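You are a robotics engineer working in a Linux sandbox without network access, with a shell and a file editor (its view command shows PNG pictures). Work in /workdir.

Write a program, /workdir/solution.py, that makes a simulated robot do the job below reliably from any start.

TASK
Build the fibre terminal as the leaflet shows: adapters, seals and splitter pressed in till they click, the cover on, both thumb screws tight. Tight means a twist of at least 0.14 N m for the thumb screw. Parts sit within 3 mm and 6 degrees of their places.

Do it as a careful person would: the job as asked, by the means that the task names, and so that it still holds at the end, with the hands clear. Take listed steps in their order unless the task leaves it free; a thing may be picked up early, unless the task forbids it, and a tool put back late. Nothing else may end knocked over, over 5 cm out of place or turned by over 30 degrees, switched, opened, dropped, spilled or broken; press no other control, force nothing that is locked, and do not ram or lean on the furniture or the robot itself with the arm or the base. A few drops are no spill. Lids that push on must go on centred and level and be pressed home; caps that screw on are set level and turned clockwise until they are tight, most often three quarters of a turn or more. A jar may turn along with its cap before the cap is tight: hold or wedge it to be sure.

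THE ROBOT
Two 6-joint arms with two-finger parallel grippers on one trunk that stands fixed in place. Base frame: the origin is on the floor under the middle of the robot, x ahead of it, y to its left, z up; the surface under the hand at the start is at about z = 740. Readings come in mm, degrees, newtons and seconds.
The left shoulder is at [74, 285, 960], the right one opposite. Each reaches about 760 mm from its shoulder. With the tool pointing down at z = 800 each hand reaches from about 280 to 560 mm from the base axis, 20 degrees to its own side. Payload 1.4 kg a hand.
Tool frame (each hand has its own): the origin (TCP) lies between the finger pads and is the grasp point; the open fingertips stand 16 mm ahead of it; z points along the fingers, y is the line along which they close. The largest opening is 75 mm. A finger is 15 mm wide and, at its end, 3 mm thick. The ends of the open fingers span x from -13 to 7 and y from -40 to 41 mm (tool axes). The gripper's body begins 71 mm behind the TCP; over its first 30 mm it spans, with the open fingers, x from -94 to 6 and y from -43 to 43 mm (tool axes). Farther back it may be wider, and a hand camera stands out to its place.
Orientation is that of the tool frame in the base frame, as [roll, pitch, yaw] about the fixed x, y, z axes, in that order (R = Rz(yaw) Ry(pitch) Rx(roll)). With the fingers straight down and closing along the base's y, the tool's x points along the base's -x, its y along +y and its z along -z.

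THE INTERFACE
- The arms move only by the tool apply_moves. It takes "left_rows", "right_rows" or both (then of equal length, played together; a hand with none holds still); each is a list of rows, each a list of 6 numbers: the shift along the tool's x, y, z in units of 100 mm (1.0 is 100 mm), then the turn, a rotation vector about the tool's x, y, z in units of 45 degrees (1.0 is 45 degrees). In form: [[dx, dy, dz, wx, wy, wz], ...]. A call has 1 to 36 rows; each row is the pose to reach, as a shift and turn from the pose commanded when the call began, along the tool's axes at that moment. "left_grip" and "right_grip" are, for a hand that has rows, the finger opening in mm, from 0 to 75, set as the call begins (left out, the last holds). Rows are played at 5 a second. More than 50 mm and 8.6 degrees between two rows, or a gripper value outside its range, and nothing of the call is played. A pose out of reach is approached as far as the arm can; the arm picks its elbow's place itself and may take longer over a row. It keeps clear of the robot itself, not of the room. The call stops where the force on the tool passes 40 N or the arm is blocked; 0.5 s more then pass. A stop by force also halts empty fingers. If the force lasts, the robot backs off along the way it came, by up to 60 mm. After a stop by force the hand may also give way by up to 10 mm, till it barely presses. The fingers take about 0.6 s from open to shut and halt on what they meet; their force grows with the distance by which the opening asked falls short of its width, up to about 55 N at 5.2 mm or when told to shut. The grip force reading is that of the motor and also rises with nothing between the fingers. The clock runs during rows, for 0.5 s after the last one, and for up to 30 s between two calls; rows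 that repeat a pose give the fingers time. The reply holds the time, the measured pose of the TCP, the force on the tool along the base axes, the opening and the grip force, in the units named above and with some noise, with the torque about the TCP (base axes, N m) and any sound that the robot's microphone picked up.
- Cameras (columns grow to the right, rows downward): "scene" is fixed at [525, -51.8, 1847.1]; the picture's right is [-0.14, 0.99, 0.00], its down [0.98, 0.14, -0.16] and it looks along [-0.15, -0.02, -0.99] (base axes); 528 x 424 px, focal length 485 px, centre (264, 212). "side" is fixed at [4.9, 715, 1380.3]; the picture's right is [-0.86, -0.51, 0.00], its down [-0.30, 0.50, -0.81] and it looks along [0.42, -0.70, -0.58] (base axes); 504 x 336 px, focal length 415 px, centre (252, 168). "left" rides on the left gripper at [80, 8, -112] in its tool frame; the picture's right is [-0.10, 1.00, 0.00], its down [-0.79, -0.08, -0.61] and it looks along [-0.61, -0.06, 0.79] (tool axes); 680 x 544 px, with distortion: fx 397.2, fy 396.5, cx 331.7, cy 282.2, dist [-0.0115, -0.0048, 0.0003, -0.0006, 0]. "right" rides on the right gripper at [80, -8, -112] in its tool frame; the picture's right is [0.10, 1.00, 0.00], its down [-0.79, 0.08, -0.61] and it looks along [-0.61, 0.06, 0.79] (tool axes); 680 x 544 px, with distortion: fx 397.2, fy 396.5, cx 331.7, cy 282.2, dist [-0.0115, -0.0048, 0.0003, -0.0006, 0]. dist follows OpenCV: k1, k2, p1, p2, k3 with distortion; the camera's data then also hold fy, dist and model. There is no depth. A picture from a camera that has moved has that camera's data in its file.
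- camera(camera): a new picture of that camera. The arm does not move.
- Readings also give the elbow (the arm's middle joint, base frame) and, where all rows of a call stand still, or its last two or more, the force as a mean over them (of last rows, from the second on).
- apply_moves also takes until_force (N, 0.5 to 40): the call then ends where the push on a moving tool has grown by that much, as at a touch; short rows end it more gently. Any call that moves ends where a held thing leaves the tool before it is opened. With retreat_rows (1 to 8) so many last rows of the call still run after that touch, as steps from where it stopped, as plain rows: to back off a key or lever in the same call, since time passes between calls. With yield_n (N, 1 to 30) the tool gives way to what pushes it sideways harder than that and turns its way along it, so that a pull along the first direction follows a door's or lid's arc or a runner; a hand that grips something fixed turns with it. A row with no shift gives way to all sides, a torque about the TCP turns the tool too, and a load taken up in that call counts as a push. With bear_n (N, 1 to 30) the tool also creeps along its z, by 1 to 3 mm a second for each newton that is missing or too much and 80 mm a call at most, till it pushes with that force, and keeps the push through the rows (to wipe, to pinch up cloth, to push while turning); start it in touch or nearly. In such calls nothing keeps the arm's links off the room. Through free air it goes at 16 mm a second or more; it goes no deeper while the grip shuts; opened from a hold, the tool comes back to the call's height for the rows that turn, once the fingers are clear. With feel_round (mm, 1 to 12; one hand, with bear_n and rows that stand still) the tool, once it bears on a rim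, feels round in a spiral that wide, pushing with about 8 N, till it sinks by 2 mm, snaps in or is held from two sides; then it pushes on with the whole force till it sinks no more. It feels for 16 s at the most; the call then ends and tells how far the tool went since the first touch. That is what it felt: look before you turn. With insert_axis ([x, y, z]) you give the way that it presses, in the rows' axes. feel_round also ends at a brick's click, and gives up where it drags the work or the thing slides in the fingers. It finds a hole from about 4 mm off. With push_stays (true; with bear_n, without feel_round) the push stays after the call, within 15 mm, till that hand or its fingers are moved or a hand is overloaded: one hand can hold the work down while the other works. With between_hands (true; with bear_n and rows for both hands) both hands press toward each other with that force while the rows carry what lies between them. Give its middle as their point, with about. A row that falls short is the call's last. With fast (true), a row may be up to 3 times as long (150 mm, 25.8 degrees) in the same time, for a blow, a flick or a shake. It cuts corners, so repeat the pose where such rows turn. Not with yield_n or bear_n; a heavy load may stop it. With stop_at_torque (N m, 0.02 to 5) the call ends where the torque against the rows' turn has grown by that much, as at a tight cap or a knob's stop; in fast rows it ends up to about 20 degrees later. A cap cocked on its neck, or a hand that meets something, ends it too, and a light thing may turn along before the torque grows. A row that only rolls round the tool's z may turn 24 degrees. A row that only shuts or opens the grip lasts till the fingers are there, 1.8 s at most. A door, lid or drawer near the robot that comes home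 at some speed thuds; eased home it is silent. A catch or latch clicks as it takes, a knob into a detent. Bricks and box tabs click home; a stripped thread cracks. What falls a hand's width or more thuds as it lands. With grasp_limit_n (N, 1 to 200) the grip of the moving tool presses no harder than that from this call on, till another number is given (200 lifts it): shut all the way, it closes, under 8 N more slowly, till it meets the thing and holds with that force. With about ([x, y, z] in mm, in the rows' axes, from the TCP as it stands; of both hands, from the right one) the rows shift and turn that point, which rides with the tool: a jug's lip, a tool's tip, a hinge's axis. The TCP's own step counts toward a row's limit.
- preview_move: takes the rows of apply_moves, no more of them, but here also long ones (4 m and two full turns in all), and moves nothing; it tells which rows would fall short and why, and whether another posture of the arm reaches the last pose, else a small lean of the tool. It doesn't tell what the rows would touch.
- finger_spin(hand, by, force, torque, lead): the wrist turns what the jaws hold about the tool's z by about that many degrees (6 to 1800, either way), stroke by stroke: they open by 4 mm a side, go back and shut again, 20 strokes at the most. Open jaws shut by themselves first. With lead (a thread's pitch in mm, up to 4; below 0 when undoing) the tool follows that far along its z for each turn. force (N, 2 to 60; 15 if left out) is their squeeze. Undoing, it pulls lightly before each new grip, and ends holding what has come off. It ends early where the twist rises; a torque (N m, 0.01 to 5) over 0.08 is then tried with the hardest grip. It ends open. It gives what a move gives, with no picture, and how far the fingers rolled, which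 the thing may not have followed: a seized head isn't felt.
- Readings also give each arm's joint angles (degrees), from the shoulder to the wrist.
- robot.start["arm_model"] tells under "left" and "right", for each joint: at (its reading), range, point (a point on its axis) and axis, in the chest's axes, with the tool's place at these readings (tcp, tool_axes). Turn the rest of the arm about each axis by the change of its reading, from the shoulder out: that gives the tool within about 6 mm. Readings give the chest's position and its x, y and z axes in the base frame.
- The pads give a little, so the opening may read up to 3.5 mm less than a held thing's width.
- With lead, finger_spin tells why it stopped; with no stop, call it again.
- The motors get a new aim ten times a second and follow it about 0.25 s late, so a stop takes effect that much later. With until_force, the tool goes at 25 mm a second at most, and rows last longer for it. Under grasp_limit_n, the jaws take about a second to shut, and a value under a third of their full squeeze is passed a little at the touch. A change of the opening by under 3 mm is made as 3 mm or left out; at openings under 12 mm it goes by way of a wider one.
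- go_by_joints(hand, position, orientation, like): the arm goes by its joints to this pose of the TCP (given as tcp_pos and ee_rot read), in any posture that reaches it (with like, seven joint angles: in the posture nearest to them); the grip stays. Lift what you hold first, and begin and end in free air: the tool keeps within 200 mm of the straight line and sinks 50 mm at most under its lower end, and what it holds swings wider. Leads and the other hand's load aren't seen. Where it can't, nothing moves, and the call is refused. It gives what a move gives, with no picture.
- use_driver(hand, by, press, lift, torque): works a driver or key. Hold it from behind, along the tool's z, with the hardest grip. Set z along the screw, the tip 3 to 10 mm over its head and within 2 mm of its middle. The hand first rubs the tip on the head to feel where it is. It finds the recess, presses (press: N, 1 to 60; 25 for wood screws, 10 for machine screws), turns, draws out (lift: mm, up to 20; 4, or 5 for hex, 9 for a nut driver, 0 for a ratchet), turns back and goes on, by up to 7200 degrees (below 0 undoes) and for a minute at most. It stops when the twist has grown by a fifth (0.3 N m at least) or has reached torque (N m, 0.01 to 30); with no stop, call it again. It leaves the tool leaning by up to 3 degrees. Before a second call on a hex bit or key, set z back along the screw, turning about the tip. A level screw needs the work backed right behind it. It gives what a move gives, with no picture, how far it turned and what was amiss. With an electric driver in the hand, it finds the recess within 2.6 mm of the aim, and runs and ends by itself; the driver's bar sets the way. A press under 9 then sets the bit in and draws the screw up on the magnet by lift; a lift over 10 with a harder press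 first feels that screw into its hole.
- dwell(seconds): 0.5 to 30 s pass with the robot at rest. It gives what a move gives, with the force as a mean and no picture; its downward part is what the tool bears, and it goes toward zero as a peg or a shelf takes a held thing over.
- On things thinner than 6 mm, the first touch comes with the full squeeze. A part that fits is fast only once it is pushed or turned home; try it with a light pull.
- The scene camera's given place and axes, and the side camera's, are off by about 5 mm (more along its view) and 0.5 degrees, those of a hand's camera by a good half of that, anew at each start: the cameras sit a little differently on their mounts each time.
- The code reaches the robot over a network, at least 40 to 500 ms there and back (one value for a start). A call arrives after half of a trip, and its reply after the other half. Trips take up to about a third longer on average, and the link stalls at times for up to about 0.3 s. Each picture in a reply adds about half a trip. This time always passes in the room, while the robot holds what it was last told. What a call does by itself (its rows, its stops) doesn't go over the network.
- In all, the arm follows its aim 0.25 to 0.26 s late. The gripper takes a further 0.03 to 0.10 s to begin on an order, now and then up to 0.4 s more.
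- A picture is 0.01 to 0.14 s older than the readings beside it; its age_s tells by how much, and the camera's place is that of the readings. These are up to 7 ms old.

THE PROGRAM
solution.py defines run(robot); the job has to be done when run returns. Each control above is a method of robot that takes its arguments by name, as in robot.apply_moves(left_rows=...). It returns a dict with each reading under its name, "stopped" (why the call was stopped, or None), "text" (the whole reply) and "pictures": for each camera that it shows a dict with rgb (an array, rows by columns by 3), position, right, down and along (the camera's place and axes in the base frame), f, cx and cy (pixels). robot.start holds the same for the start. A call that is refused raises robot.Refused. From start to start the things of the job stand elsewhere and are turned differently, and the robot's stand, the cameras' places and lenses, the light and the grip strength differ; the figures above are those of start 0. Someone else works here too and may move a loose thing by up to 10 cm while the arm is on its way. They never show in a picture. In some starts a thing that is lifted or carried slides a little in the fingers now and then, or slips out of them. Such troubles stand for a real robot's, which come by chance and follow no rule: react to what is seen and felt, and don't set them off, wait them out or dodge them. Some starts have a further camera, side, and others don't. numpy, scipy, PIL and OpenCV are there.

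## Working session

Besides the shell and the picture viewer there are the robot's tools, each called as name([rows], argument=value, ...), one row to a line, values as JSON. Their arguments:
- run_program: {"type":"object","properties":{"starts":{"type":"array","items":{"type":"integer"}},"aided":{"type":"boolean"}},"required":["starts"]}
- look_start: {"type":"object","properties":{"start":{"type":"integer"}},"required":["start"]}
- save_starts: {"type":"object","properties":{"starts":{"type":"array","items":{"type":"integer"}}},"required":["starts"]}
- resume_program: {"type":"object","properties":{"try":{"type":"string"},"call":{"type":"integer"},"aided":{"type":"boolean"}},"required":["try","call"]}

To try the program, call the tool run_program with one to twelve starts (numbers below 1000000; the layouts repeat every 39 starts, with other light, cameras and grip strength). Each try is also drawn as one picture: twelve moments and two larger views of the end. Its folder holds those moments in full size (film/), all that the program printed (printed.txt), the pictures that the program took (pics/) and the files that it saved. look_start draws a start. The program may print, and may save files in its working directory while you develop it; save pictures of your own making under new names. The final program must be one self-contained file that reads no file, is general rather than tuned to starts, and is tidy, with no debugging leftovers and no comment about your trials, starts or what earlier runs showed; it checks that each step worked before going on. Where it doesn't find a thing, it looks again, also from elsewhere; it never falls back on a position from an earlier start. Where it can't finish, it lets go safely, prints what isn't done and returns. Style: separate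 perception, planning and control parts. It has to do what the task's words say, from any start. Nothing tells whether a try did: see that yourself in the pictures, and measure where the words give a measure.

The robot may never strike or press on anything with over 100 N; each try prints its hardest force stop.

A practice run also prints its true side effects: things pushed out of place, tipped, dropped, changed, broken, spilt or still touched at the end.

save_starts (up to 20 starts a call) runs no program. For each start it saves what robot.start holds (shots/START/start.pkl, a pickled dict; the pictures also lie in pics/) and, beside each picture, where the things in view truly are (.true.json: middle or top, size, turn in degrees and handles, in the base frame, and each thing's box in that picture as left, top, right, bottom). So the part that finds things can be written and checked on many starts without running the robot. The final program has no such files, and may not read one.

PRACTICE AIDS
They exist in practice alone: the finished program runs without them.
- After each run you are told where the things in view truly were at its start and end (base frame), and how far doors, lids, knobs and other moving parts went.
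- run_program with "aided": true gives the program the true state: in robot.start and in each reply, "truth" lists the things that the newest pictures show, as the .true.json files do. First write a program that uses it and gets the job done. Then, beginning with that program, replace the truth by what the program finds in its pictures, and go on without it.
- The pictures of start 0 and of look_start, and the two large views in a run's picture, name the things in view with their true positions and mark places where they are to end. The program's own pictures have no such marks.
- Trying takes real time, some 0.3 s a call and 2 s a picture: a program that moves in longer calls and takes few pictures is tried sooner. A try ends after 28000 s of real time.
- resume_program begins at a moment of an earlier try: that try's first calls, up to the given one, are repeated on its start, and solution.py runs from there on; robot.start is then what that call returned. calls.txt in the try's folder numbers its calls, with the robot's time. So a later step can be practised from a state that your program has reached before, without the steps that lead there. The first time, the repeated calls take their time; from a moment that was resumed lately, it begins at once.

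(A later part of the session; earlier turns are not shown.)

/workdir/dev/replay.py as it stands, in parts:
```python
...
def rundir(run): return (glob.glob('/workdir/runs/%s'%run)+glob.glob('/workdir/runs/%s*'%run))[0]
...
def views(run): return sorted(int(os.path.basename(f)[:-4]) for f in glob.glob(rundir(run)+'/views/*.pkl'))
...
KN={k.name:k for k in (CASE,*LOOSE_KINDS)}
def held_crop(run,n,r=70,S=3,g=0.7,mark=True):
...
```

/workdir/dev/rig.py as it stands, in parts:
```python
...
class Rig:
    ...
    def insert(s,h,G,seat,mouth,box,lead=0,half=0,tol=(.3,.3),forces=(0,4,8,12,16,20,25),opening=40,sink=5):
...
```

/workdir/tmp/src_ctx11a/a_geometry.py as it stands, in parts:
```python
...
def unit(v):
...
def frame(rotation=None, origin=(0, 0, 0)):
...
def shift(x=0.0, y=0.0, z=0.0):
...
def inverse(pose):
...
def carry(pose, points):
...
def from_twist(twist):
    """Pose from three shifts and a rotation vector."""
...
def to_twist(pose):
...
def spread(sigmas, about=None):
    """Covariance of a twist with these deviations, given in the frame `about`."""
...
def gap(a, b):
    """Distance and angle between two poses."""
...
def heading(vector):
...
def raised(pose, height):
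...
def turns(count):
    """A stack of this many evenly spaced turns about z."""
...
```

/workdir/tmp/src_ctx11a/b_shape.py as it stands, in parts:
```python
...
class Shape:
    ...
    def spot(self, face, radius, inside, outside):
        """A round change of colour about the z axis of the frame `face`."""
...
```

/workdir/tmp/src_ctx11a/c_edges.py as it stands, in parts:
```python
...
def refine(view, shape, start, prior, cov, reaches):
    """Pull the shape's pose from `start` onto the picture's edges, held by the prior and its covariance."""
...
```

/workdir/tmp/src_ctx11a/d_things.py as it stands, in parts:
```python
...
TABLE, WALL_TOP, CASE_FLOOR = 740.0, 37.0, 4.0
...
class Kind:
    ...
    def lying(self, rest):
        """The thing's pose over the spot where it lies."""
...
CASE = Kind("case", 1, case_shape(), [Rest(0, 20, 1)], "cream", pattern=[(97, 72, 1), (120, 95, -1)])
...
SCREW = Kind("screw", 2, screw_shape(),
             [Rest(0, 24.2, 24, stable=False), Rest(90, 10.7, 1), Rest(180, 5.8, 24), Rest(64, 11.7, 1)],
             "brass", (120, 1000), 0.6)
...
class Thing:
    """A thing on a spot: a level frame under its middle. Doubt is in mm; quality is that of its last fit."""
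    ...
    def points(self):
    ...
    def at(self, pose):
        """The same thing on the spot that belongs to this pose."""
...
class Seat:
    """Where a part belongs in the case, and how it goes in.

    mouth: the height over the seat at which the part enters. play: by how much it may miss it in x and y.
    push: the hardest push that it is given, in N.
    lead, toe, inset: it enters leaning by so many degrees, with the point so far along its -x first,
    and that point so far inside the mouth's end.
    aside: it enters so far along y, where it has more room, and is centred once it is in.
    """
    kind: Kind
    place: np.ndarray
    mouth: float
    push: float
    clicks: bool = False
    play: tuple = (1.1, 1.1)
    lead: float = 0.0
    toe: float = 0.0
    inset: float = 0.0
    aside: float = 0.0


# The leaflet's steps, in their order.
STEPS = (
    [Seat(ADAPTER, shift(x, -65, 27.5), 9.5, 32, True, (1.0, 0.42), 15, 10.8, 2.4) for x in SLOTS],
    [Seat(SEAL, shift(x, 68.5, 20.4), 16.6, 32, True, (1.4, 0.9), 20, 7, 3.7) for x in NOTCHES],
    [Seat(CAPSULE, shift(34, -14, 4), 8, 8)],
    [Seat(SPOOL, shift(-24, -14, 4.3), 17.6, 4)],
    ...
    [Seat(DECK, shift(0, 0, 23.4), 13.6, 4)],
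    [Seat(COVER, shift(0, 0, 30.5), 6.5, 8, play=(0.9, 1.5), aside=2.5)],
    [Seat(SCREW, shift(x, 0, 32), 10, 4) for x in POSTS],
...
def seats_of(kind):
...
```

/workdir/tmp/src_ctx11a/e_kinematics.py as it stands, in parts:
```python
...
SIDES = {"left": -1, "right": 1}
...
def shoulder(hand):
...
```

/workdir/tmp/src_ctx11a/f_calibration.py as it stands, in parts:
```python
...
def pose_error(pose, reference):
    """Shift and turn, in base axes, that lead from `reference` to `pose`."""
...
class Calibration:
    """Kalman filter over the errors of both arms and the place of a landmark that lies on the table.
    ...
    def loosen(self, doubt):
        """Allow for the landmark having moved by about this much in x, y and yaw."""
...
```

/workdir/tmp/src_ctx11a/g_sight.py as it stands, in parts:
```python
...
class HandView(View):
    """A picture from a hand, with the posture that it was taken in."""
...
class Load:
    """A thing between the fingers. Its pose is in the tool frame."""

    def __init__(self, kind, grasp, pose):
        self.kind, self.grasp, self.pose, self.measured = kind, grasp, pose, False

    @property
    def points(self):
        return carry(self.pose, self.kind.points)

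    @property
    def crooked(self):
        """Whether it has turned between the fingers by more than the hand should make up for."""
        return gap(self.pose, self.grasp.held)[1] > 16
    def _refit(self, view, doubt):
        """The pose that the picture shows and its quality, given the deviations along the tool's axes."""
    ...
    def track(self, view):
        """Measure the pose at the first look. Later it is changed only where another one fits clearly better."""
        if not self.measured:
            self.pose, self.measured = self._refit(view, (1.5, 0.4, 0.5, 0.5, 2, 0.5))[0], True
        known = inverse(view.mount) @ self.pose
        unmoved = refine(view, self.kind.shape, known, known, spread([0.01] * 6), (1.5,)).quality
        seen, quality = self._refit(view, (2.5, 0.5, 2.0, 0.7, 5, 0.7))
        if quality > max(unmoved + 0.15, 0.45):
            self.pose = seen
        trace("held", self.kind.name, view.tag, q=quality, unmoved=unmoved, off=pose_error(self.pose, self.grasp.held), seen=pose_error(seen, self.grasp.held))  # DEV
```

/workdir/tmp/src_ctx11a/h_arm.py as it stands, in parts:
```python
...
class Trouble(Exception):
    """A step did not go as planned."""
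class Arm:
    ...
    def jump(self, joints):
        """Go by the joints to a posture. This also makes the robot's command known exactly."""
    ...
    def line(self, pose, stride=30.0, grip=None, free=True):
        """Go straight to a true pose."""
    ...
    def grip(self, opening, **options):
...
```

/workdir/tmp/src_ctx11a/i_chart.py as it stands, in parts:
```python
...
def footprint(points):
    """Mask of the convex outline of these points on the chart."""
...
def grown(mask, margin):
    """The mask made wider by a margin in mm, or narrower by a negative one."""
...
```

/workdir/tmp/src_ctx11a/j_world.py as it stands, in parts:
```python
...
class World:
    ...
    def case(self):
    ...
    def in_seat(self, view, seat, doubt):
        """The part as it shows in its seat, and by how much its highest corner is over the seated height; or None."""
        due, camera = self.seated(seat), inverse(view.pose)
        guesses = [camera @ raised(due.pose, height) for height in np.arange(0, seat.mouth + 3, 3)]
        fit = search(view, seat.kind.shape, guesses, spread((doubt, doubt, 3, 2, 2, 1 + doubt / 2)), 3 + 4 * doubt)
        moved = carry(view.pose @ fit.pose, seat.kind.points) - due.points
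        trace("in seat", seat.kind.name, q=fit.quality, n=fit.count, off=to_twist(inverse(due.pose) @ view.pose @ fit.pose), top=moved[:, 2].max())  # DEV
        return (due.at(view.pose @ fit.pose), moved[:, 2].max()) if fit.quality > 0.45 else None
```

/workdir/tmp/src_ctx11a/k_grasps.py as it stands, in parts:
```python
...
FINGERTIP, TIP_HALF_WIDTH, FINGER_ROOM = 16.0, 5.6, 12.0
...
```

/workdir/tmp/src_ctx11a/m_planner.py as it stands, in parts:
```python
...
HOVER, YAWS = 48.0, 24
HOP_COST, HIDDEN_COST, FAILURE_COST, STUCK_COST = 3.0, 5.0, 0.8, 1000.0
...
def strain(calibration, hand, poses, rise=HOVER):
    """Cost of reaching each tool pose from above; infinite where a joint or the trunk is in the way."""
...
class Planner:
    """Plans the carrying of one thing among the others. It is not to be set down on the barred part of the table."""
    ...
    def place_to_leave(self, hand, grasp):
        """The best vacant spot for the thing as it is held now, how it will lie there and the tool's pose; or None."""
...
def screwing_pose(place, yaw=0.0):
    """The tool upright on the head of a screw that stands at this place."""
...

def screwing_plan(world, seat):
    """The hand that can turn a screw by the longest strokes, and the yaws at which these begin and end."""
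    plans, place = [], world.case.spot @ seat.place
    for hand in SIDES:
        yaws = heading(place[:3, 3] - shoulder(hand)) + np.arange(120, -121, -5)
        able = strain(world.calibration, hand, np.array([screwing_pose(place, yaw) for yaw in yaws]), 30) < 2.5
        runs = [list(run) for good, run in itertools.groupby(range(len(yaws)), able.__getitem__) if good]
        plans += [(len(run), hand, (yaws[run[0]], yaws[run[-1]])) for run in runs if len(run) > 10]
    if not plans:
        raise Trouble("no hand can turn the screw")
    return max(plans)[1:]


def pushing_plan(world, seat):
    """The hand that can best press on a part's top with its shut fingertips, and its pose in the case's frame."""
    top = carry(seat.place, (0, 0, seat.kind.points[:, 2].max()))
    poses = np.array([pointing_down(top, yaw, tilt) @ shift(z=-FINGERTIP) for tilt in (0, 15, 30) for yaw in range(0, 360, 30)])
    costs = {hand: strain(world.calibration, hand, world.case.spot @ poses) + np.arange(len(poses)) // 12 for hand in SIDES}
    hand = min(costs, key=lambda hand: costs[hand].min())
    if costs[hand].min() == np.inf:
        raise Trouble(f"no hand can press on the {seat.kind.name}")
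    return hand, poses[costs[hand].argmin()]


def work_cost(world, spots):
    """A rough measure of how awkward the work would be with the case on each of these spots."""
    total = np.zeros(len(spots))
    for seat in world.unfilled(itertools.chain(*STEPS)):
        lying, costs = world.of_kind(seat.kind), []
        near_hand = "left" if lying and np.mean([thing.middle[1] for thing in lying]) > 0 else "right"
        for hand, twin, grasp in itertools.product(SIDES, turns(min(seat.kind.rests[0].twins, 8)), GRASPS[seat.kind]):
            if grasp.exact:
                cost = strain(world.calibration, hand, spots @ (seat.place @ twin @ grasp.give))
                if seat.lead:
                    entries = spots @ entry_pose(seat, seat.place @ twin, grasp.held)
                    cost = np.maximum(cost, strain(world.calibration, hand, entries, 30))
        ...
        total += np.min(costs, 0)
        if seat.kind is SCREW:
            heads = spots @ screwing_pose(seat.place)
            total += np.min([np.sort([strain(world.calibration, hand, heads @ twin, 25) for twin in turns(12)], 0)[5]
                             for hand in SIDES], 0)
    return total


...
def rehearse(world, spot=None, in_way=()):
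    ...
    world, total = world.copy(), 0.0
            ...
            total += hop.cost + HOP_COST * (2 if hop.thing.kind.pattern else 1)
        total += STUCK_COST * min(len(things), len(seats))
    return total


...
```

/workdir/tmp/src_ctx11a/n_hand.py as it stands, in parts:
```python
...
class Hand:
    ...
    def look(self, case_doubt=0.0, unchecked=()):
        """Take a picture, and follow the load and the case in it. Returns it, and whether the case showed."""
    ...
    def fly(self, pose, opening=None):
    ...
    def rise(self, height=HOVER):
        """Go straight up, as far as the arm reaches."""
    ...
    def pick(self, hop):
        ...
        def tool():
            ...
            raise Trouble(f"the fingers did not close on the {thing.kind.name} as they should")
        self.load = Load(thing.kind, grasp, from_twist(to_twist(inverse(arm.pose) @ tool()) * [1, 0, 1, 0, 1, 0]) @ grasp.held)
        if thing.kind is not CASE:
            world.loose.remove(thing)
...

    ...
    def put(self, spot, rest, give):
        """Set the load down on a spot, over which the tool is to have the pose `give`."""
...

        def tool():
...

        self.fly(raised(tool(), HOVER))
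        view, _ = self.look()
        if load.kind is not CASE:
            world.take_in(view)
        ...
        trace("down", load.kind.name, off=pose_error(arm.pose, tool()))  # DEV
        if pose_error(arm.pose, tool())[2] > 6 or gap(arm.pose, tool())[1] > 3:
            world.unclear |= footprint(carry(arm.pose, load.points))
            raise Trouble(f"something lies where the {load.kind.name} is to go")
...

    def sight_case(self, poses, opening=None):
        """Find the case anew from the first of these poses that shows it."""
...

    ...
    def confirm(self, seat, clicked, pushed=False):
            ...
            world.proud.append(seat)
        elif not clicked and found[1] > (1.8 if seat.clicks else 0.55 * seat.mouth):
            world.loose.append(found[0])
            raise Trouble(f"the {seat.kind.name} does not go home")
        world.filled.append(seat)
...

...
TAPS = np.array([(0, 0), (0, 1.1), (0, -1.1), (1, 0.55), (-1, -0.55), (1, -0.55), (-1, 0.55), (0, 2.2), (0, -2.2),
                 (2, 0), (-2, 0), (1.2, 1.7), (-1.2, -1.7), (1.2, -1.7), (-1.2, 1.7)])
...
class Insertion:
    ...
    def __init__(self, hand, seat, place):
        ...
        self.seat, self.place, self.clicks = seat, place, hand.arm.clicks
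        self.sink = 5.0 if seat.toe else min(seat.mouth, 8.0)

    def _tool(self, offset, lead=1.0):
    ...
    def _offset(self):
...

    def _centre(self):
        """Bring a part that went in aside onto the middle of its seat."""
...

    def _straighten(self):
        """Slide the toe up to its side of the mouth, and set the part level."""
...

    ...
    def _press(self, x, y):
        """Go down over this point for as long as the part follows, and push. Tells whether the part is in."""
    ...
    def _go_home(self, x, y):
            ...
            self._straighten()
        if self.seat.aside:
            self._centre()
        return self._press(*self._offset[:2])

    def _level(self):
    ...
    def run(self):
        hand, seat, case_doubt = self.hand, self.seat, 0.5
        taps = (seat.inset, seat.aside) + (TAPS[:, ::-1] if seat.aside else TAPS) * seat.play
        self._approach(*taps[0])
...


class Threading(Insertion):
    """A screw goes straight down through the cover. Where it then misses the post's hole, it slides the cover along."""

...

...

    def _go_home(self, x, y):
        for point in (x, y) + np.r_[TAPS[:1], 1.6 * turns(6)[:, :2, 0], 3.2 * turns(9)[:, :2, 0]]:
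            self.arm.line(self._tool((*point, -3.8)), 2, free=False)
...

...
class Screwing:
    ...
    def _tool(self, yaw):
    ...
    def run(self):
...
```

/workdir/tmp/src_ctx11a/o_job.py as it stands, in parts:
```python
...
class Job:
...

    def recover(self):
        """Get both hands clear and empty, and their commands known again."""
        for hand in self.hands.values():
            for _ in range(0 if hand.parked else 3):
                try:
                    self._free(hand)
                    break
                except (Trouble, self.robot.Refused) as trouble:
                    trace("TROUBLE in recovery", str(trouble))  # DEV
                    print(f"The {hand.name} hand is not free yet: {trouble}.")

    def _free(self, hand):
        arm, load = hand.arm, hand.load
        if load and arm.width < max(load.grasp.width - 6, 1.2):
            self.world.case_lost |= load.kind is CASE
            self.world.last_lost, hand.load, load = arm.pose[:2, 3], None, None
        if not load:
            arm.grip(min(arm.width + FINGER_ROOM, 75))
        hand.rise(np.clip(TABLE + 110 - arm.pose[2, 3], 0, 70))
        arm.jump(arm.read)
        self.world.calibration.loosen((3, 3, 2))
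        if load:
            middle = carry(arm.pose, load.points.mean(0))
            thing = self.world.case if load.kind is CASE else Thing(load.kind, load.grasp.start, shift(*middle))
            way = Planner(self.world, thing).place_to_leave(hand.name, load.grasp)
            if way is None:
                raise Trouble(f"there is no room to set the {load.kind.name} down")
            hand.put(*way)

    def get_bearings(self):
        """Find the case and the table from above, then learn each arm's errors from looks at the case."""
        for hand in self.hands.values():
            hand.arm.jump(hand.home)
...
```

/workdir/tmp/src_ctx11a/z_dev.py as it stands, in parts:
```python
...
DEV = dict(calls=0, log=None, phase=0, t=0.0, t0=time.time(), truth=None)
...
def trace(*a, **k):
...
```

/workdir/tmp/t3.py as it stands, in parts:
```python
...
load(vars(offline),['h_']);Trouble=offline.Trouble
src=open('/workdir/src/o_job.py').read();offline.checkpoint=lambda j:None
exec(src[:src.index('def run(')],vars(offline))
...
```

```bash
cd /workdir; cp -r src tmp/src_ctx12_start; python - <<'E'
import re
def sub(f,a,b):
    s=open('src/'+f).read(); assert s.count(a)==1,(f,a,s.count(a)); open('src/'+f,'w').write(s.replace(a,b))
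# cover
sub('d_things.py','''    aside: it enters so far along y, where it has more room, and is centred once it is in.''',
'''    aside: it enters so far along the case's y, where it has more room, and is slid home once it is in.''')
sub('d_things.py','aside=2.5','aside=3.0')
sub('d_things.py','(1.4, 0.9), 20, 7, 3.7)','(1.4, 0.9), 20, 7, 4.4)')
sub('n_hand.py','''        self.sink = 5.0 if seat.toe else min(seat.mouth, 8.0)
''','''        self.sink, self.aside = 5.0 if seat.toe else min(seat.mouth, 8.0), seat.aside * place[1, 1]
''')
s=open('src/n_hand.py').read()
a=s.index('    def _centre(self):');b=s.index('    def _straighten(self):')
s=s[:a]+'''    def _slide_home(self):
        """Ease a part that went in aside over to the wall that centres it, and set it down there."""
        x, y, _ = self._offset
        for across, height in ((y, 2), (-0.7 * self.aside, 2), (-0.7 * self.aside, 0)):
            self.arm.line(self._tool((x, across, height - self.seat.mouth)), 2, free=False)
        trace("slid", after=self._offset, aside=self.aside)  # DEV

'''+s[b:]
open('src/n_hand.py','w').write(s)
sub('n_hand.py','''        if self.seat.aside:
            self._centre()
        return self._press(*self._offset[:2])
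''','''        entered = self._press(*self._offset[:2])
        if entered and self.aside:
            self._slide_home()
        return entered
''')
sub('n_hand.py','taps = (seat.inset, seat.aside) +','taps = (seat.inset, self.aside) +')
sub('n_hand.py','''        elif not clicked and found[1] > (1.8 if seat.clicks else 0.55 * seat.mouth):
            world.loose.append(found[0])
''','''        elif not clicked and not seat.admits(found[1]):
            world.loose.append(found[0])
''')
sub('d_things.py','''    aside: float = 0.0

''','''    aside: float = 0.0

    def admits(self, shifts):
        """Whether a part is home whose corners are shifted by so much from their places."""
        low = shifts[:, 2].max() < (1.8 if self.clicks else 0.55 * self.mouth)
        return low and (not self.aside or shifts[:, 1].mean() < 2.5)

''')
sub('j_world.py','''and by how much its highest corner is over the seated height; or None."""''','''and the shifts of its corners from their places; or None."""''')
sub('j_world.py','''        moved = carry(view.pose @ fit.pose, seat.kind.points) - due.points
''','''        shifts = carry(inverse(due.pose) @ view.pose @ fit.pose, seat.kind.points) - seat.kind.points
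''')
sub('j_world.py','top=moved[:, 2].max())','top=shifts[:, 2].max())')
sub('j_world.py','(due.at(view.pose @ fit.pose), moved[:, 2].max())','(due.at(view.pose @ fit.pose), shifts)')
# screw search
sub('n_hand.py','''class Threading(Insertion):''','''# Where a post's hole is sought, in the case's frame. The search ends toward the front wall, which centres the cover.
SEEKS = np.array([(0, 0), (0, 1.6), (1.4, 0.8), (-1.4, 0.8), (1.4, -0.8), (-1.4, -0.8), (0, -1.6),
                  (0, 3.2), (2.4, 2), (-2.4, 2), (3, -0.5), (-3, -0.5), (1.3, -3), (-1.3, -3), (0, -4.8)])


class Threading(Insertion):''')
sub('n_hand.py','(x, y) + np.r_[TAPS[:1], 1.6 * turns(6)[:, :2, 0], 3.2 * turns(9)[:, :2, 0]]:','(x, y) + SEEKS @ self.place[:2, :2]:')
# screwing cost
s=open('src/m_planner.py').read()
a=s.index('def screwing_plan(');b=s.index('def pushing_plan(')
s=s[:a]+'''def screwing_plan(world, seat):
    """The hand that can turn a screw by the longest strokes at ease, and the yaws at which these begin and end."""
    plans, place = [], world.case.spot @ seat.place
    for hand, limit in itertools.product(SIDES, (1.5, 5)):
        yaws = heading(place[:3, 3] - shoulder(hand)) + np.arange(120, -121, -5)
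        able = strain(world.calibration, hand, np.array([screwing_pose(place, yaw) for yaw in yaws]), 40) < limit
        runs = [list(run) for good, run in itertools.groupby(range(len(yaws)), able.__getitem__) if good]
        plans += [(-limit, len(run), hand, (yaws[run[0]], yaws[run[-1]])) for run in runs if len(run) > 11]
    if not plans:
        raise Trouble("no hand can turn the screw")
    return max(plans)[2:]


def screwing_cost(world, spots):
    """The strain of turning the screws by half turns, with the case on each of these spots."""
    heads = [spots @ screwing_pose(seat.place) for seat in seats_of(SCREW)]
    return 2 * sum(np.min([np.sort([strain(world.calibration, hand, head @ twin, 40) for twin in turns(12)], 0)[5]
                           for hand in SIDES], 0).clip(0, 10) for head in heads)


'''+s[b:]
open('src/m_planner.py','w').write(s)
sub('m_planner.py','''    total = np.zeros(len(spots))
    for seat in world.unfilled''','''    total = screwing_cost(world, spots)
    for seat in world.unfilled''')
sub('m_planner.py','''        if seat.kind is SCREW:
            heads = spots @ screwing_pose(seat.place)
            total += np.min([np.sort([strain(world.calibration, hand, heads @ twin, 25) for twin in turns(12)], 0)[5]
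                             for hand in SIDES], 0)
''','')
sub('m_planner.py','''        total += STUCK_COST * min(len(things), len(seats))
    return total
''','''        total += STUCK_COST * min(len(things), len(seats))
    return total + screwing_cost(world, world.case.spot[None])[0]
''')
# recovery
sub('g_sight.py','''    """A thing between the fingers. Its pose is in the tool frame."""

    def __init__(self, kind, grasp, pose):
        self.kind, self.grasp, self.pose, self.measured = kind, grasp, pose, False
''','''    """A thing between the fingers: its pose in the tool frame, its former spot, and the tool's pose over that spot."""

    def __init__(self, kind, grasp, pose, origin, take):
        self.kind, self.grasp, self.pose, self.measured = kind, grasp, pose, False
        self.origin, self.take = origin, take
''')
sub('g_sight.py','''        if quality > max(unmoved + 0.15, 0.45):
            self.pose = seen
''','''        if quality > max(unmoved + 0.15, 0.45):
            self.pose = seen
        elif unmoved < 0.45:
            seen, quality = self._refit(view, (8, 0.5, 8, 0.7, 5, 0.7))
            self.pose = seen if quality > 0.6 else self.pose
''')
sub('n_hand.py','''        self.load = Load(thing.kind, grasp, from_twist(to_twist(inverse(arm.pose) @ tool()) * [1, 0, 1, 0, 1, 0]) @ grasp.held)
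''','''        held = from_twist(to_twist(inverse(arm.pose) @ tool()) * [1, 0, 1, 0, 1, 0]) @ grasp.held
        self.load = Load(thing.kind, grasp, held, tool() @ inverse(hop.take), hop.take)
''')
sub('n_hand.py','''        self.fly(raised(tool(), HOVER))
        view, _ = self.look()
''','''        def held_up():
            return pose_error(arm.pose, tool())[2] > 6 or gap(arm.pose, tool())[1] > 3

        self.fly(raised(tool(), HOVER))
        view, _ = self.look()
''')
sub('n_hand.py','''        if pose_error(arm.pose, tool())[2] > 6 or gap(arm.pose, tool())[1] > 3:
            world.unclear''','''        if held_up():
            self.look()  # the load may have slid down between the fingers
        if held_up():
            world.unclear''')
sub('n_hand.py','''    def sight_case(self''','''    def put_back(self):
        """Set the load down where it was taken from."""
        load = self.load
        place = footprint(carry(load.origin @ load.kind.lying(load.grasp.start), load.kind.points))
        self.world.unclear &= ~grown(place, 10)
        self.put(load.origin, load.grasp.start, load.take)

    def lay_down(self):
        """The last resort: lower the load till it meets something, and let go."""
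        pose = self.arm.pose
        with suppress(Trouble):
            self.arm.line(raised(pose, TABLE - carry(pose, self.load.points)[:, 2].min()), 5, free=False)
        self.lose_load()

    def lose_load(self):
        """Take the load to lie somewhere under the hand."""
        self.world.case_lost |= self.load.kind is CASE
        self.world.last_lost, self.load = self.arm.pose[:2, 3], None

    def sight_case(self''')
s=open('src/o_job.py').read()
a=s.index('    def recover(self):');b=s.index('    def get_bearings(')
s=s[:a]+'''    def recover(self):
        """Get both hands clear and empty, and their commands known again."""
        for hand in self.hands.values():
            for attempt in range(0 if hand.parked else 4):
                try:
                    if hand.load and attempt == 3:
                        hand.lay_down()
                    self._free(hand)
                    break
                except (Trouble, self.robot.Refused) as trouble:
                    trace("TROUBLE in recovery", str(trouble))  # DEV
                    print(f"The {hand.name} hand is not free yet: {trouble}.")

    def _free(self, hand):
        arm = hand.arm
        if hand.load and arm.width < max(hand.load.grasp.width - 6, 1.2):
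            hand.lose_load()
        if not hand.load:
            arm.grip(min(arm.width + FINGER_ROOM, 75))
        hand.rise(np.clip(TABLE + 110 - arm.pose[2, 3], 0, 70))
        arm.jump(arm.read)
        self.world.calibration.loosen((3, 3, 2))
        if hand.load:
            kind, grasp, middle = hand.load.kind, hand.load.grasp, carry(arm.pose, hand.load.points.mean(0))
            thing = self.world.case if kind is CASE else Thing(kind, grasp.start, shift(*middle))
            way = Planner(self.world, thing).place_to_leave(hand.name, grasp)
            if way:
                hand.put(*way)
            else:
                hand.put_back()

'''+s[b:]
open('src/o_job.py','w').write(s)
E
python build.py dev && cat tmp/sum3.sh && grep -n "Load(" -r dev tmp/t3.py | head; cat runs/0{39,40,42}*/log.txt | grep -c "held adapter"; grep -E "held adapter v[0-9]+ q=0\.[0-4]" runs/0{39,40,42}*/log.txt | cut -c1-200 | sed -E 's/ +/ /g'
```

```text
dev 2937 lines
export OMP_NUM_THREADS=1 OPENBLAS_NUM_THREADS=1
python tmp/t3.py $1 > tmp/o0.txt 2>&1 & python tmp/t3.py $2 > tmp/o1.txt 2>&1; wait
cat tmp/o0.txt tmp/o1.txt | python -c "
import sys,re
for l in sys.stdin:
    if 'FAIL' in l or '!' in l or ' ok ' not in l: print(l.strip()[:600])
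    else: print(' '.join(l.split()[:7]),' '.join(x for x in re.findall(r'\w+:\S+?\([\d.]+\)',l) if float(re.search(r'\(([\d.]+)',x).group(1))>10))"
295
runs/039_start24/log.txt:320 held adapter v320 q=0.47 unmoved=0.38 off=[ 1.95 0.1 1.71 -0.14 -0.73 0.23] seen=[-2.23 -0.01 -0.45 -0.06 -1.86 0.39]
runs/040_start31/log.txt:317 held adapter v317 q=0.34 unmoved=0.36 off=[-0.98 -0.07 -0.78 -0.11 0.27 -0.05] seen=[-0.37 1.65 -2.03 0.19 -0.73 -0.43]
runs/040_start32/log.txt:198 held adapter v198 q=0.37 unmoved=0.35 off=[-0.41 -0.1 1.09 -0.18 -0.2 -0.16] seen=[-0.86 -1.21 1.61 0.04 -0.26 -0.38]
runs/040_start36/log.txt:212 held adapter v212 q=0.47 unmoved=0.52 off=[-0.6 -0.06 0.65 0.05 -0.13 -0.03] seen=[ 0.47 -0.12 -2.68 0.29 -5.43 -0.58]
runs/042_start37/log.txt:260 held adapter v260 q=0.37 unmoved=0.41 off=[ 0.09 -0.04 0.38 -0.04 -0.1 -0.21] seen=[ 0.12 0.13 0.17 0.05 -0.37 -0.4 ]
runs/042_start37/log.txt:295 held adapter v295 q=0.39 unmoved=0.4 off=[ 0.28 -0.14 -1.36 -0.12 0.41 -0.19] seen=[ 1.34 0.09 -3.61 0.22 -0.71 -0.74]
runs/042_start38/log.txt:247 held adapter v247 q=0.45 unmoved=0.3 off=[-6.92 0.17 0.47 -0.13 -4.66 -0.42] seen=[-6.92 0.17 0.47 -0.13 -4.66 -0.42]
runs/042_start38/log.txt:284 held adapter v284 q=0.33 unmoved=0.29 off=[-1.04 -0.05 0.38 -0.16 0.27 -0.08] seen=[-0.87 -0.64 0.01 -0.12 0.27 -0.09]
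runs/042_start73/log.txt:228 held adapter v228 q=0.36 unmoved=0.44 off=[ 1.05 -0.12 1.37 -0.28 0.68 0.04] seen=[ 1.18 -0.01 1.21 -0.3 0.83 0.07]
runs/042_start73/log.txt:289 held adapter v289 q=0.36 unmoved=0.37 off=[-0.09 -0.04 -0.95 -0.08 0.5 -0.17] seen=[-0.83 -2.25 -0.11 -0.09 -0.32 -0.34]
```

```bash
cd /workdir; cat > tmp/e3.py <<'E'
import sys; sys.path.insert(0,'dev')
from replay import *
np.set_printoptions(linewidth=200,suppress=True,precision=1)
import time
for run,n,move in [('039_start24',320,0),('040_start31',317,0),('040_start32',198,0),('042_start37',260,0),('042_start37',295,0),('042_start38',284,0),('042_start73',228,0),('042_start73',289,0),('042_start44',270,1),('042_start73',1035,1),('042_start73',1079,1),('042_start44',181,1),('042_start44',295,1)]:
    v=view(run,n);d=v.d;k=KN[d['load'][0]]
    v=HandView(d['picture'],Calibration(),d['hand'],d['joints'],d['mount'],d['width'])
    for sh in ([(0,0,0)] if not move else [(0,0,-11),(8,0,0),(0,0,-5)]):
        L=Load(k,None,shift(*sh)@d['load'][1],None,None);t=time.time()
        s1,q1=L._refit(v,(2.5,0.5,2.0,0.7,5,0.7))
        seen,q=L._refit(v,(8,0.5,8,0.7,5,0.7))
        print(run,n,k.name,sh,'narrow %.2f'%q1,pose_error(s1,d['load'][1])[:3],'wide %.2f'%q,pose_error(seen,d['load'][1]),'%.1fs'%(time.time()-t))
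E
python tmp/e3.py
```

```text
039_start24 320 adapter (0, 0, 0) narrow 0.48 [-4.2 -0.1 -2.2] wide 0.49 [-3.9 -0.1 -2.7  0.1 -2.2  0.1] 0.1s
040_start31 317 adapter (0, 0, 0) narrow 0.33 [ 0.6  1.7 -1.2] wide 0.46 [ 1.9  0.8 11.5  0.3  2.2 -0.2] 0.0s
040_start32 198 adapter (0, 0, 0) narrow 0.37 [-0.4 -1.1  0.5] wide 0.40 [  8.1  -0.8 -14.8   0.1  -3.   -0.1] 0.0s
042_start37 260 adapter (0, 0, 0) narrow 0.37 [ 0.   0.2 -0.2] wide 0.38 [ 0.1  0.3 -0.4  0.1 -0.2 -0.2] 0.0s
042_start37 295 adapter (0, 0, 0) narrow 0.37 [-0.6 -1.4 -0.8] wide 0.37 [ 1.1 -1.1 -3.1  0.2 -3.1 -0.1] 0.0s
042_start38 284 adapter (0, 0, 0) narrow 0.33 [ 0.2 -0.6 -0.3] wide 0.40 [-5.6 -1.3 31.6  0.1  6.2 -0.4] 0.0s
042_start73 228 adapter (0, 0, 0) narrow 0.36 [ 0.1  0.1 -0.2] wide 0.43 [ 9.2  1.   1.3  0.2 -0.8  0.1] 0.0s
042_start73 289 adapter (0, 0, 0) narrow 0.36 [-0.7 -2.1  0.8] wide 0.36 [ 0.6 -2.1 -3.4  0.1 -6.8 -0.2] 0.0s
042_start44 270 case (0, 0, -11) narrow 0.73 [ 0.  -0.1 -0. ] wide 0.73 [-0.  -0.   0.1  0.1 -0.   0. ] 0.1s
042_start44 270 case (8, 0, 0) narrow 0.34 [ 6.8 -0.   0.5] wide 0.59 [-0.4 -0.2  0.1  0.3 -1.2 -0. ] 0.1s
042_start44 270 case (0, 0, -5) narrow 0.73 [-0.  -0.   0.1] wide 0.73 [-0.1 -0.   0.1  0.1 -0.   0. ] 0.1s
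042_start73 1035 cover (0, 0, -11) narrow 0.45 [ 1.5  0.8 -4. ] wide 0.54 [ 3.4 -0.1 -1.8 -0.1  0.2 -0.1] 0.1s
042_start73 1035 cover (8, 0, 0) narrow 0.80 [ 0.1 -0.1 -0. ] wide 0.81 [ 0.  -0.1  0.  -0.2 -0.   0. ] 0.1s
042_start73 1035 cover (0, 0, -5) narrow 0.81 [ 0.  -0.1  0. ] wide 0.79 [ 0.2 -0.1 -0.1 -0.1 -0.1  0. ] 0.1s
042_start73 1079 screw (0, 0, -11) narrow 0.94 [ 5.8 -0.3 -2.5] wide 0.94 [ 2.1 -0.2 -1.4  0.1  2.1  0.1] 0.1s
042_start73 1079 screw (8, 0, 0) narrow 0.94 [ 2.3 -0.2 -1.5] wide 0.94 [ 1.9 -0.1 -1.4  0.1  1.7  0.1] 0.1s
042_start73 1079 screw (0, 0, -5) narrow 0.94 [ 2.9 -0.2 -1.5] wide 0.94 [ 1.8 -0.1 -1.4  0.1  1.4  0.1] 0.1s
042_start44 181 seal (0, 0, -11) narrow 0.95 [ 3.1 -0.  -3.4] wide 0.79 [ 1.2  0.  -0.8 -0.   2.3 -0. ] 0.0s
042_start44 181 seal (8, 0, 0) narrow 0.97 [ 1.4  0.  -1. ] wide 0.81 [  9.8  -0.6 -15.5  -0.2   3.1  -0.1] 0.0s
042_start44 181 seal (0, 0, -5) narrow 0.92 [ 1.5  0.  -1.1] wide 0.74 [ 1.1  0.  -0.7 -0.1  2.3  0. ] 0.1s
042_start44 295 adapter (0, 0, -11) narrow 0.84 [ 0.9  0.  -1.2] wide 0.87 [-0.4  0.1  0.7 -0.3 -0.  -0.2] 0.0s
042_start44 295 adapter (8, 0, 0) narrow 0.28 [ 5.6  0.  -0.9] wide 0.87 [-0.4  0.1  0.8 -0.3 -0.  -0.2] 0.0s
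042_start44 295 adapter (0, 0, -5) narrow 0.87 [ 0.1  0.1 -0.1] wide 0.87 [-0.4  0.1  0.7 -0.3 -0.  -0.1] 0.0s
```

```bash
cd /workdir; cat tmp/t3.py; time bash tmp/sum3.sh "34 38" "5 37"; cat tmp/o0.txt tmp/o1.txt | cut -c1-330
```

```text
"""t3.py [seed=k] starts : the job's planning on true layouts, with its fallbacks; failing worlds are pickled"""
import sys; sys.path.insert(0,'/workdir/dev')
from offline import *
import offline, copy
load(vars(offline),['h_']);Trouble=offline.Trouble
src=open('/workdir/src/o_job.py').read();offline.checkpoint=lambda j:None
exec(src[:src.index('def run(')],vars(offline))
def desc(h): return '%s%s%d%s%s(%.1f)'%(h.hand[0].upper(),'x' if h.grasp.exact else '',round(np.degrees(np.arcsin(h.grasp.take[2,0]))*-1),'f' if h.grasp.start!=h.grasp.end else '','s' if h.grasp.askew else '',h.cost)
class R: Refused=KeyError
class Sim(offline.Job):
    def __init__(s,w,rng): s.world,s.rng,s.out,s.robot,s.n=w,rng,[],R,0;w.case_lost=False
    def recover(s): s.out.append('!')
    def inspect(s,p): pass
    def survey(s,k=()): return False
    def tighten(s,seat): screwing_plan(s.world,seat);return True
    def carry_out(s,h,seats=None):
        w,t=s.world,h.thing;s.n+=1
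        s.out.append(t.kind.name[:3]+':'+desc(h)+(str(h.spot[:2,3].round()) if t.kind.pattern and not(seats and h.goal is not None) else ''))
        spot=h.spot@planar(*s.rng.normal(0,1.5,2),0,s.rng.normal(0,1))
        if t.kind is CASE: w.calibration.place_landmark(spot,(1,1,1))
        elif seats and h.goal is not None: w.loose.remove(t);w.filled.append(seats[h.goal])
        else: w.loose.remove(t);w.loose.append(Thing(t.kind,h.grasp.end,spot))
        return True
def make(s,seed):
    rng=np.random.default_rng([s,seed]);w=world_of(s,rng)
    for t in w.loose: t.spot=t.spot@planar(*rng.normal(0,1.5,2),0,rng.normal(0,1.5))
    return Sim(w,rng)
if __name__=="__main__":
    offline.VERB="v" in sys.argv;sys.argv=[a for a in sys.argv if a!="v"]
    seed=0
    for a in sys.argv[1:]:
        if '=' in a: seed=int(a[5:]);continue
        s=int(a);t0=time.time();j=make(s,seed);res='ok'
        try: j.place_case();j.assemble()
        except offline.GiveUp as e: res='FAIL '+str(e)
        print(s,seed,res,'n',j.n,'t %.0f'%(time.time()-t0),' '.join(j.out),flush=True)
34 0 ok n 19 t 93 
38 0 ok n 23 t 153 
5 0 ok n 26 t 150 spo:R52(12.8) cov:L35(17.4) cov:R35(12.3)
37 0 ok n 18 t 123 sea:R-27f(10.4)
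34 0 ok n 19 t 93 dec:Lx0(3.8)[420. 110.] cas:R12(0.2)[440. -40.] ada:Rx0(0.0) ada:Rx0(0.7) ada:Rx12(1.0) ada:R45(5.4) ada:Rx0(0.0) sea:R40f(4.1) sea:Rx12(1.1) sea:R-32f(4.8) sea:Lx12(0.7) cap:R52(6.5) cap:Rx0(0.0) spo:Rx0(1.2) spl:Rx0(1.2) dec:Lx12(0.8) cov:Lx12(1.2) scr:Rx40f(0.0) scr:Lx40f(1.8)
38 0 ok n 23 t 153 ada:Rx0(3.1) scr:R0(3.1) cas:R0(1.0)[ 400. -120.] ada:Rx0(0.0) ada:Rx0(0.0) ada:Rx0(0.0) ada:Rx0(0.7) sea:R-32f(3.2) sea:Rx0(0.0) sea:L0(7.1) sea:L40f(3.1) sea:Rx0(0.1) cap:R35(4.5) cap:Rx0(0.0) spo:Rx0(1.2) spl:L45(7.2) spl:Rx0(1.2) dec:Lx-12(1.1) cov:L45(7.6)[570. 270.] cov:Lx-24(2.1) scr:Rx40f(0.0) scr:L12(
5 0 ok n 26 t 150 ada:Rx0(3.1) sea:R0(7.3) spl:Rx-12(4.3) scr:L24(3.9) scr:R0(4.7) cas:R45(2.3)[ 460. -140.] ada:Rx0(0.0) ada:Rx12(0.4) ada:Rx0(0.0) ada:Lx0(4.1) ada:Rx12(0.5) sea:R40f(3.0) sea:Rx0(0.0) sea:L40f(4.7) sea:Rx12(1.5) cap:Rx0(0.0) spo:R52(12.8) spo:Rx0(0.0) spl:Rx-12(1.8) dec:Lx0(5.9)[500.  50.] dec:Rx24(2.3) cov:L3
37 0 ok n 18 t 123 cas:L12(0.2)[440. -20.] ada:Rx0(0.0) ada:Rx0(0.0) ada:Rx0(0.0) ada:Rx0(0.0) sea:L40f(3.5) sea:Lx12(0.4) sea:R-27f(10.4) sea:Rx24(5.7) cap:Rx24(1.8) spo:R45(6.0) spo:Lx-12(0.4) spl:Rx0(1.2) dec:Lx12(0.5) cov:Lx12(0.6) scr:Rx40f(0.0) scr:R0(3.0) scr:Rx40f(0.0)
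real	4m33.439s
user	8m25.685s
sys	0m7.110s
```

```bash
cd /workdir; cat src/c_edges.py
```

```text
# =============================================================================
# Perception: fitting edge models to pictures
# =============================================================================


class View:
    """One picture with its lens, and a mask of what the hand hides in it."""

    def __init__(self, picture):
        self.rgb = np.asarray(picture["rgb"], np.float32)
        self.smooth = cv2.GaussianBlur(self.rgb, (0, 0), 0.6)
        self.focal = np.array([picture["f"], picture.get("fy", picture["f"])], float)
        self.centre = np.array([picture["cx"], picture["cy"]], float) - 0.5
        self.lens = np.array(picture.get("dist", np.zeros(5)), float)
        axes = np.column_stack([picture["right"], picture["down"], picture["along"]])
        u, _, vt = np.linalg.svd(axes)
        self.pose = frame(u @ vt, picture["position"])
        self.hidden = np.zeros(self.rgb.shape[:2], np.uint8)

    def project(self, points):
        """Pixels of points given in the camera's frame."""
        xy = points[..., :2] / np.maximum(points[..., 2:], 1.0)
        x, y = xy[..., 0], xy[..., 1]
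        r2 = np.minimum(x * x + y * y, 3.0)
        k1, k2, p1, p2, k3 = self.lens
        radial = 1 + r2 * (k1 + r2 * (k2 + r2 * k3))
        bent = np.stack([x * radial + 2 * p1 * x * y + p2 * (r2 + 2 * x * x),
                         y * radial + p1 * (r2 + 2 * y * y) + 2 * p2 * x * y], -1)
        return bent * self.focal + self.centre

    def hide(self, points, border=3, mask=None):
        """Mask the convex outline of points given in the camera's frame."""
        mask = self.hidden if mask is None else mask
        hull = cv2.convexHull(np.clip(self.project(points), -3000, 3000).round().astype(np.int32))
        cv2.fillConvexPoly(mask, hull, 1)
        if border:
            cv2.polylines(mask, [hull], True, 1, 2 * border + 1)

    def shows(self, pixels, mask=None, border=4):
        mask = self.hidden if mask is None else mask
        rows, cols = mask.shape
        inside = np.all((pixels >= border) & (pixels < [cols - border, rows - border]), -1)
        at = np.clip(pixels.round().astype(int), 0, [cols - 1, rows - 1])
        return inside & (mask[at[..., 1], at[..., 0]] == 0)

    def colours(self, pixels):
        grid = np.asarray(pixels, np.float32).reshape(len(pixels), -1, 2)
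        found = cv2.remap(self.smooth, grid, None, cv2.INTER_LINEAR, borderMode=cv2.BORDER_REPLICATE)
        return found.reshape(*np.shape(pixels)[:-1], 3)


@dataclass
class Edges:
    """Edge samples of a shape as one camera sees them."""
    points: np.ndarray
    tangents: np.ndarray
    inward: np.ndarray
    contrast: np.ndarray
    index: np.ndarray

    def only(self, keep):
        return Edges(*(a[keep] for a in (self.points, self.tangents, self.inward, self.contrast, self.index)))

    def in_picture(self, view, pose):
        """Points in the camera's frame, their pixels, and the normals toward each edge's own face."""
        points = carry(pose, self.points)
        pixels = view.project(points)
        along = unit(view.project(points + 0.2 * self.tangents @ pose[:3, :3].T) - pixels)
        normals = np.c_[-along[:, 1], along[:, 0]]
        side = view.project(points + 0.2 * self.inward @ pose[:3, :3].T) - pixels
        return points, pixels, normals * np.where(np.sum(side * normals, 1) < 0, -1, 1)[:, None]


def visible_edges(view, shape, pose):
    """The edges of `shape` at `pose` (in the camera's frame) that show, with the colour step due at each."""
    eye = inverse(pose)[:3, 3]
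    up = pose[:3, :3].T @ view.pose[2, :3]
    points, tangents, normal_a, normal_b, inward_a, inward_b, colour_a, colour_b, style = shape.samples(eye)
    by_hue, creases, hollow = style.T > 0
    sight = unit(eye - points)
    facing_a, facing_b = np.sum(normal_a * sight, 1), np.sum(normal_b * sight, 1)
    front_a, front_b = facing_a > 0, facing_b > 0
    lit_a = colour_a * (0.68 + 0.32 * normal_a @ up)[:, None]
    lit_b = colour_b * (0.68 + 0.32 * normal_b @ up)[:, None]
    own = np.where(front_a[:, None], lit_a, lit_b)
    other = np.where((front_a & front_b)[:, None], lit_b, TABLE_COLOUR)
    inward = np.where(front_a[:, None], inward_a, inward_b)
    step = own - other
    step -= (by_hue * step.mean(1))[:, None]
    grazing = front_a & front_b & (np.minimum(facing_a, facing_b) < 0.12)
    keep = (front_a | front_b) & ~grazing & (np.linalg.norm(step, axis=1) > 7)
    keep &= creases | (front_a != front_b) | np.all(normal_a == normal_b, 1)
    keep &= np.abs(np.sum(tangents * sight, 1)) < 0.95
    in_camera = carry(pose, points)
    keep &= (in_camera[:, 2] > 30) & view.shows(view.project(in_camera))
    keep[keep] = ~shape.blocks(points[keep], sight[keep])
    outline = keep & ~hollow & (front_a != front_b)
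    keep[outline] = ~shape.blocks(points[outline], -sight[outline])
    return Edges(points, tangents, inward, unit(step), np.arange(len(points))).only(keep)


def edge_responses(view, pixels, normals, contrast, offsets):
    """Strength of the due colour step at offsets along each normal, in [0, 1), and its raw size."""
    along = np.c_[normals[:, 1], -normals[:, 0]]
    line = pixels[:, None] + offsets[None, :, None] * normals[:, None]
    colours = sum(view.colours(line + k * along[:, None]) for k in (-1.2, 0, 1.2)) / 3
    slope = np.gradient(np.einsum("nkc,nc->nk", colours, contrast), offsets, axis=1)
    relative = np.maximum(slope, 0) / (colours.mean(2) + 25)
    return relative / (relative + 0.025), slope


def match_edges(view, pixels, normals, contrast, reach):
    """Offset along each normal to the likeliest edge within `reach` pixels, and its strength."""
    offsets = np.arange(-np.ceil(reach) - 1, np.ceil(reach) + 1.1, 0.5)
    strength, slope = edge_responses(view, pixels, normals, contrast, offsets)
    peak = (slope[:, 1:-1] >= slope[:, :-2]) & (slope[:, 1:-1] > slope[:, 2:])
    nearness = np.exp(-0.5 * (offsets[1:-1] / (0.6 * reach + 0.5)) ** 2)
    merit = peak * strength[:, 1:-1] ** 2 * nearness
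    best, rows = merit.argmax(1) + 1, np.arange(len(pixels))
    before, at, after = (slope[rows, best + k] for k in (-1, 0, 1))
    fine = np.clip(0.5 * (before - after) / np.minimum(before - 2 * at + after, -1e-6), -0.5, 0.5)
    return offsets[best] + 0.5 * fine, np.where(merit.max(1) > 0, strength[rows, best], 0)


def edge_jacobian(view, pose, edges, points, normals):
    """How far each edge moves along its normal per unit of the shape's own twist."""
    lens = np.c_[normals * view.focal, -np.sum(normals * view.focal * points[:, :2], 1) / points[:, 2]]
    by_shift = (lens / points[:, 2:]) @ pose[:3, :3]
    return np.c_[by_shift, np.radians(np.cross(edges.points, by_shift))]


@dataclass
class Fit:
    pose: np.ndarray
    cov: np.ndarray
    quality: float
    count: int


def refine(view, shape, start, prior, cov, reaches):
    """Pull the shape's pose from `start` onto the picture's edges, held by the prior and its covariance."""
    pose, belief = start, np.linalg.inv(cov)
    for reach in reaches:
        edges = visible_edges(view, shape, pose)
        if len(edges.points) < 12:
            return Fit(prior, cov, 0.0, 0)
        _, pixels, normals = edges.in_picture(view, pose)
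        offsets, strength = match_edges(view, pixels, normals, edges.contrast, reach)
        found = pixels + offsets[:, None] * normals
        noise = 0.35 * np.sqrt(max(len(pixels) / 25, 1))
        for _ in range(4):
            points = carry(pose, edges.points)
            miss = np.sum((found - view.project(points)) * normals, 1)
            weight = strength ** 2 / (1 + (miss / (0.35 * reach)) ** 2) / noise ** 2
            jac = edge_jacobian(view, pose, edges, points, normals)
            info = jac.T @ (jac * weight[:, None]) + belief
            pull = jac.T @ (weight * miss) - belief @ to_twist(inverse(prior) @ pose)
            pose = pose @ from_twist(np.linalg.solve(info, pull))
    quality = np.mean(np.minimum(strength / 0.5, 1) * np.exp(-0.5 * (miss / 0.8) ** 2))
    return Fit(pose, np.linalg.inv(info), float(quality), len(miss))


def slide(view, shape, pose, reach, keep=1, flat=False):
    """The best few poses that shift the shape by up to `reach` pixels, with their scores.

    It is shifted across the picture, or if flat, along its own x and y.
    """
    edges = visible_edges(view, shape, pose)
    if len(edges.points) < 12:
        return []
    edges = edges.only(np.linspace(0, len(edges.points) - 1, min(len(edges.points), 220)).astype(int))
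    points, pixels, normals = edges.in_picture(view, pose)
    middle, reach = points.mean(0), int(np.ceil(reach))
    pixel = middle[2] / view.focal
    levers = edge_jacobian(view, pose, edges, points, normals)[:, :2] * pixel if flat else normals
    steps = np.arange(-reach, reach + 0.1, 1.0 if reach < 15 else 2.0)
    moves = np.stack(np.meshgrid(steps, steps), -1)
    across = (moves @ levers.T).round().astype(int)
    span = np.abs(across).max() + 1
    strength, _ = edge_responses(view, pixels, normals, edges.contrast, np.arange(-span, span + 1.0))
    strength = cv2.dilate(strength.astype(np.float32), np.ones((1, 3), np.uint8))
    score = strength[np.arange(len(pixels)), across + span].mean(-1).astype(np.float32)
    tops = np.argwhere(score >= cv2.dilate(score, np.ones((5, 5), np.uint8)))
    found = []
    for at in sorted(map(tuple, tops), key=lambda at: -score[at])[:keep]:
        move = np.r_[moves[at] * pixel, 0]
        swing = np.degrees(np.cross(unit(middle), unit(middle + move)))
        found.append((float(score[at]), pose @ shift(*move) if flat else from_twist(np.r_[0, 0, 0, swing]) @ pose))
    return found


def search(view, shape, guesses, cov, reach, tries=3, flat=False):
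    """Best fit from any of the guessed poses, each of which may be `reach` pixels off."""
    keep = 1 if len(guesses) > 8 else 2
    starts = [(*start, guess) for guess in guesses for start in slide(view, shape, guess, reach, keep, flat)]
    starts.sort(key=lambda start: -start[0])
    reaches = (12, 9) * int(reach > 80) + (6, 4, 2.5, 1.5, 1.5)
    fits = [refine(view, shape, pose, guess, cov, reaches) for _, pose, guess in starts[:tries]]
    return max(fits, key=lambda fit: fit.quality, default=Fit(guesses[0], cov, 0.0, 0))
```

```bash
cd /workdir; cat > tmp/e4.py <<'E'
import sys; sys.path.insert(0,'dev')
from replay import *
import re
np.set_printoptions(linewidth=200,suppress=True,precision=1)
ims=[]
for run,hop in [('042_start44',500),('042_start66',373),('042_start73',450),('042_start73',623),('039_start27',417),('038_start17',260),('042_start38',479),('042_start44',652)]:
    L=[l for l in open(rundir(run)+'/log.txt') if l[0].isdigit() and int(l.split()[0])>hop]
    tap=next(int(l.split()[0]) for l in L if ' tap ' in l)
    n=max(m for m in views(run) if m<tap)
    v=view(run,n);d=v.d;k=KN[d['load'][0]]
    v=HandView(d['picture'],Calibration(),d['hand'],d['joints'],d['mount'],d['width'])
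    out=[]
    sight=unit(d['load'][1][:3,3]-v.mount[:3,3])
    for s in (-6,-4,-2,0,2,4,6):
        p=inverse(v.mount)@shift(*(s*sight))@d['load'][1]
        f=refine(v,k.shape,p,p,spread((0.3,0.3,0.3,1,1,1)),(3,2,1.5,1.5))
        out.append('%+d:%.2f'%(s,f.quality))
    print(run,n,sight,' '.join(out))
    ims.append(held_crop(run,n,r=60,S=3,g=0.55))
cv2.imwrite('tmp/a.png',np.vstack([np.hstack(ims[:4]),np.hstack(ims[4:])]))
E
python tmp/e4.py
```

```text
042_start44 522 [-0.5 -0.   0.9] -6:0.70 -4:0.76 -2:0.76 +0:0.76 +2:0.72 +4:0.61 +6:0.56
042_start66 395 [-0.5  0.1  0.8] -6:0.84 -4:0.92 -2:0.91 +0:0.95 +2:0.86 +4:0.80 +6:0.70
042_start73 473 [-0.5  0.1  0.9] -6:0.82 -4:0.83 -2:0.85 +0:0.89 +2:0.84 +4:0.76 +6:0.69
042_start73 648 [-0.5  0.1  0.9] -6:0.80 -4:0.88 -2:0.89 +0:0.88 +2:0.82 +4:0.72 +6:0.60
039_start27 437 [-0.5 -0.1  0.9] -6:0.83 -4:0.86 -2:0.82 +0:0.78 +2:0.72 +4:0.60 +6:0.55
038_start17 280 [-0.5 -0.1  0.9] -6:0.74 -4:0.78 -2:0.81 +0:0.80 +2:0.73 +4:0.66 +6:0.55
042_start38 506 [-0.5  0.   0.9] -6:0.78 -4:0.84 -2:0.88 +0:0.83 +2:0.79 +4:0.73 +6:0.68
042_start44 675 [-0.5  0.   0.8] -6:0.75 -4:0.80 -2:0.80 +0:0.79 +2:0.72 +4:0.63 +6:0.57
```

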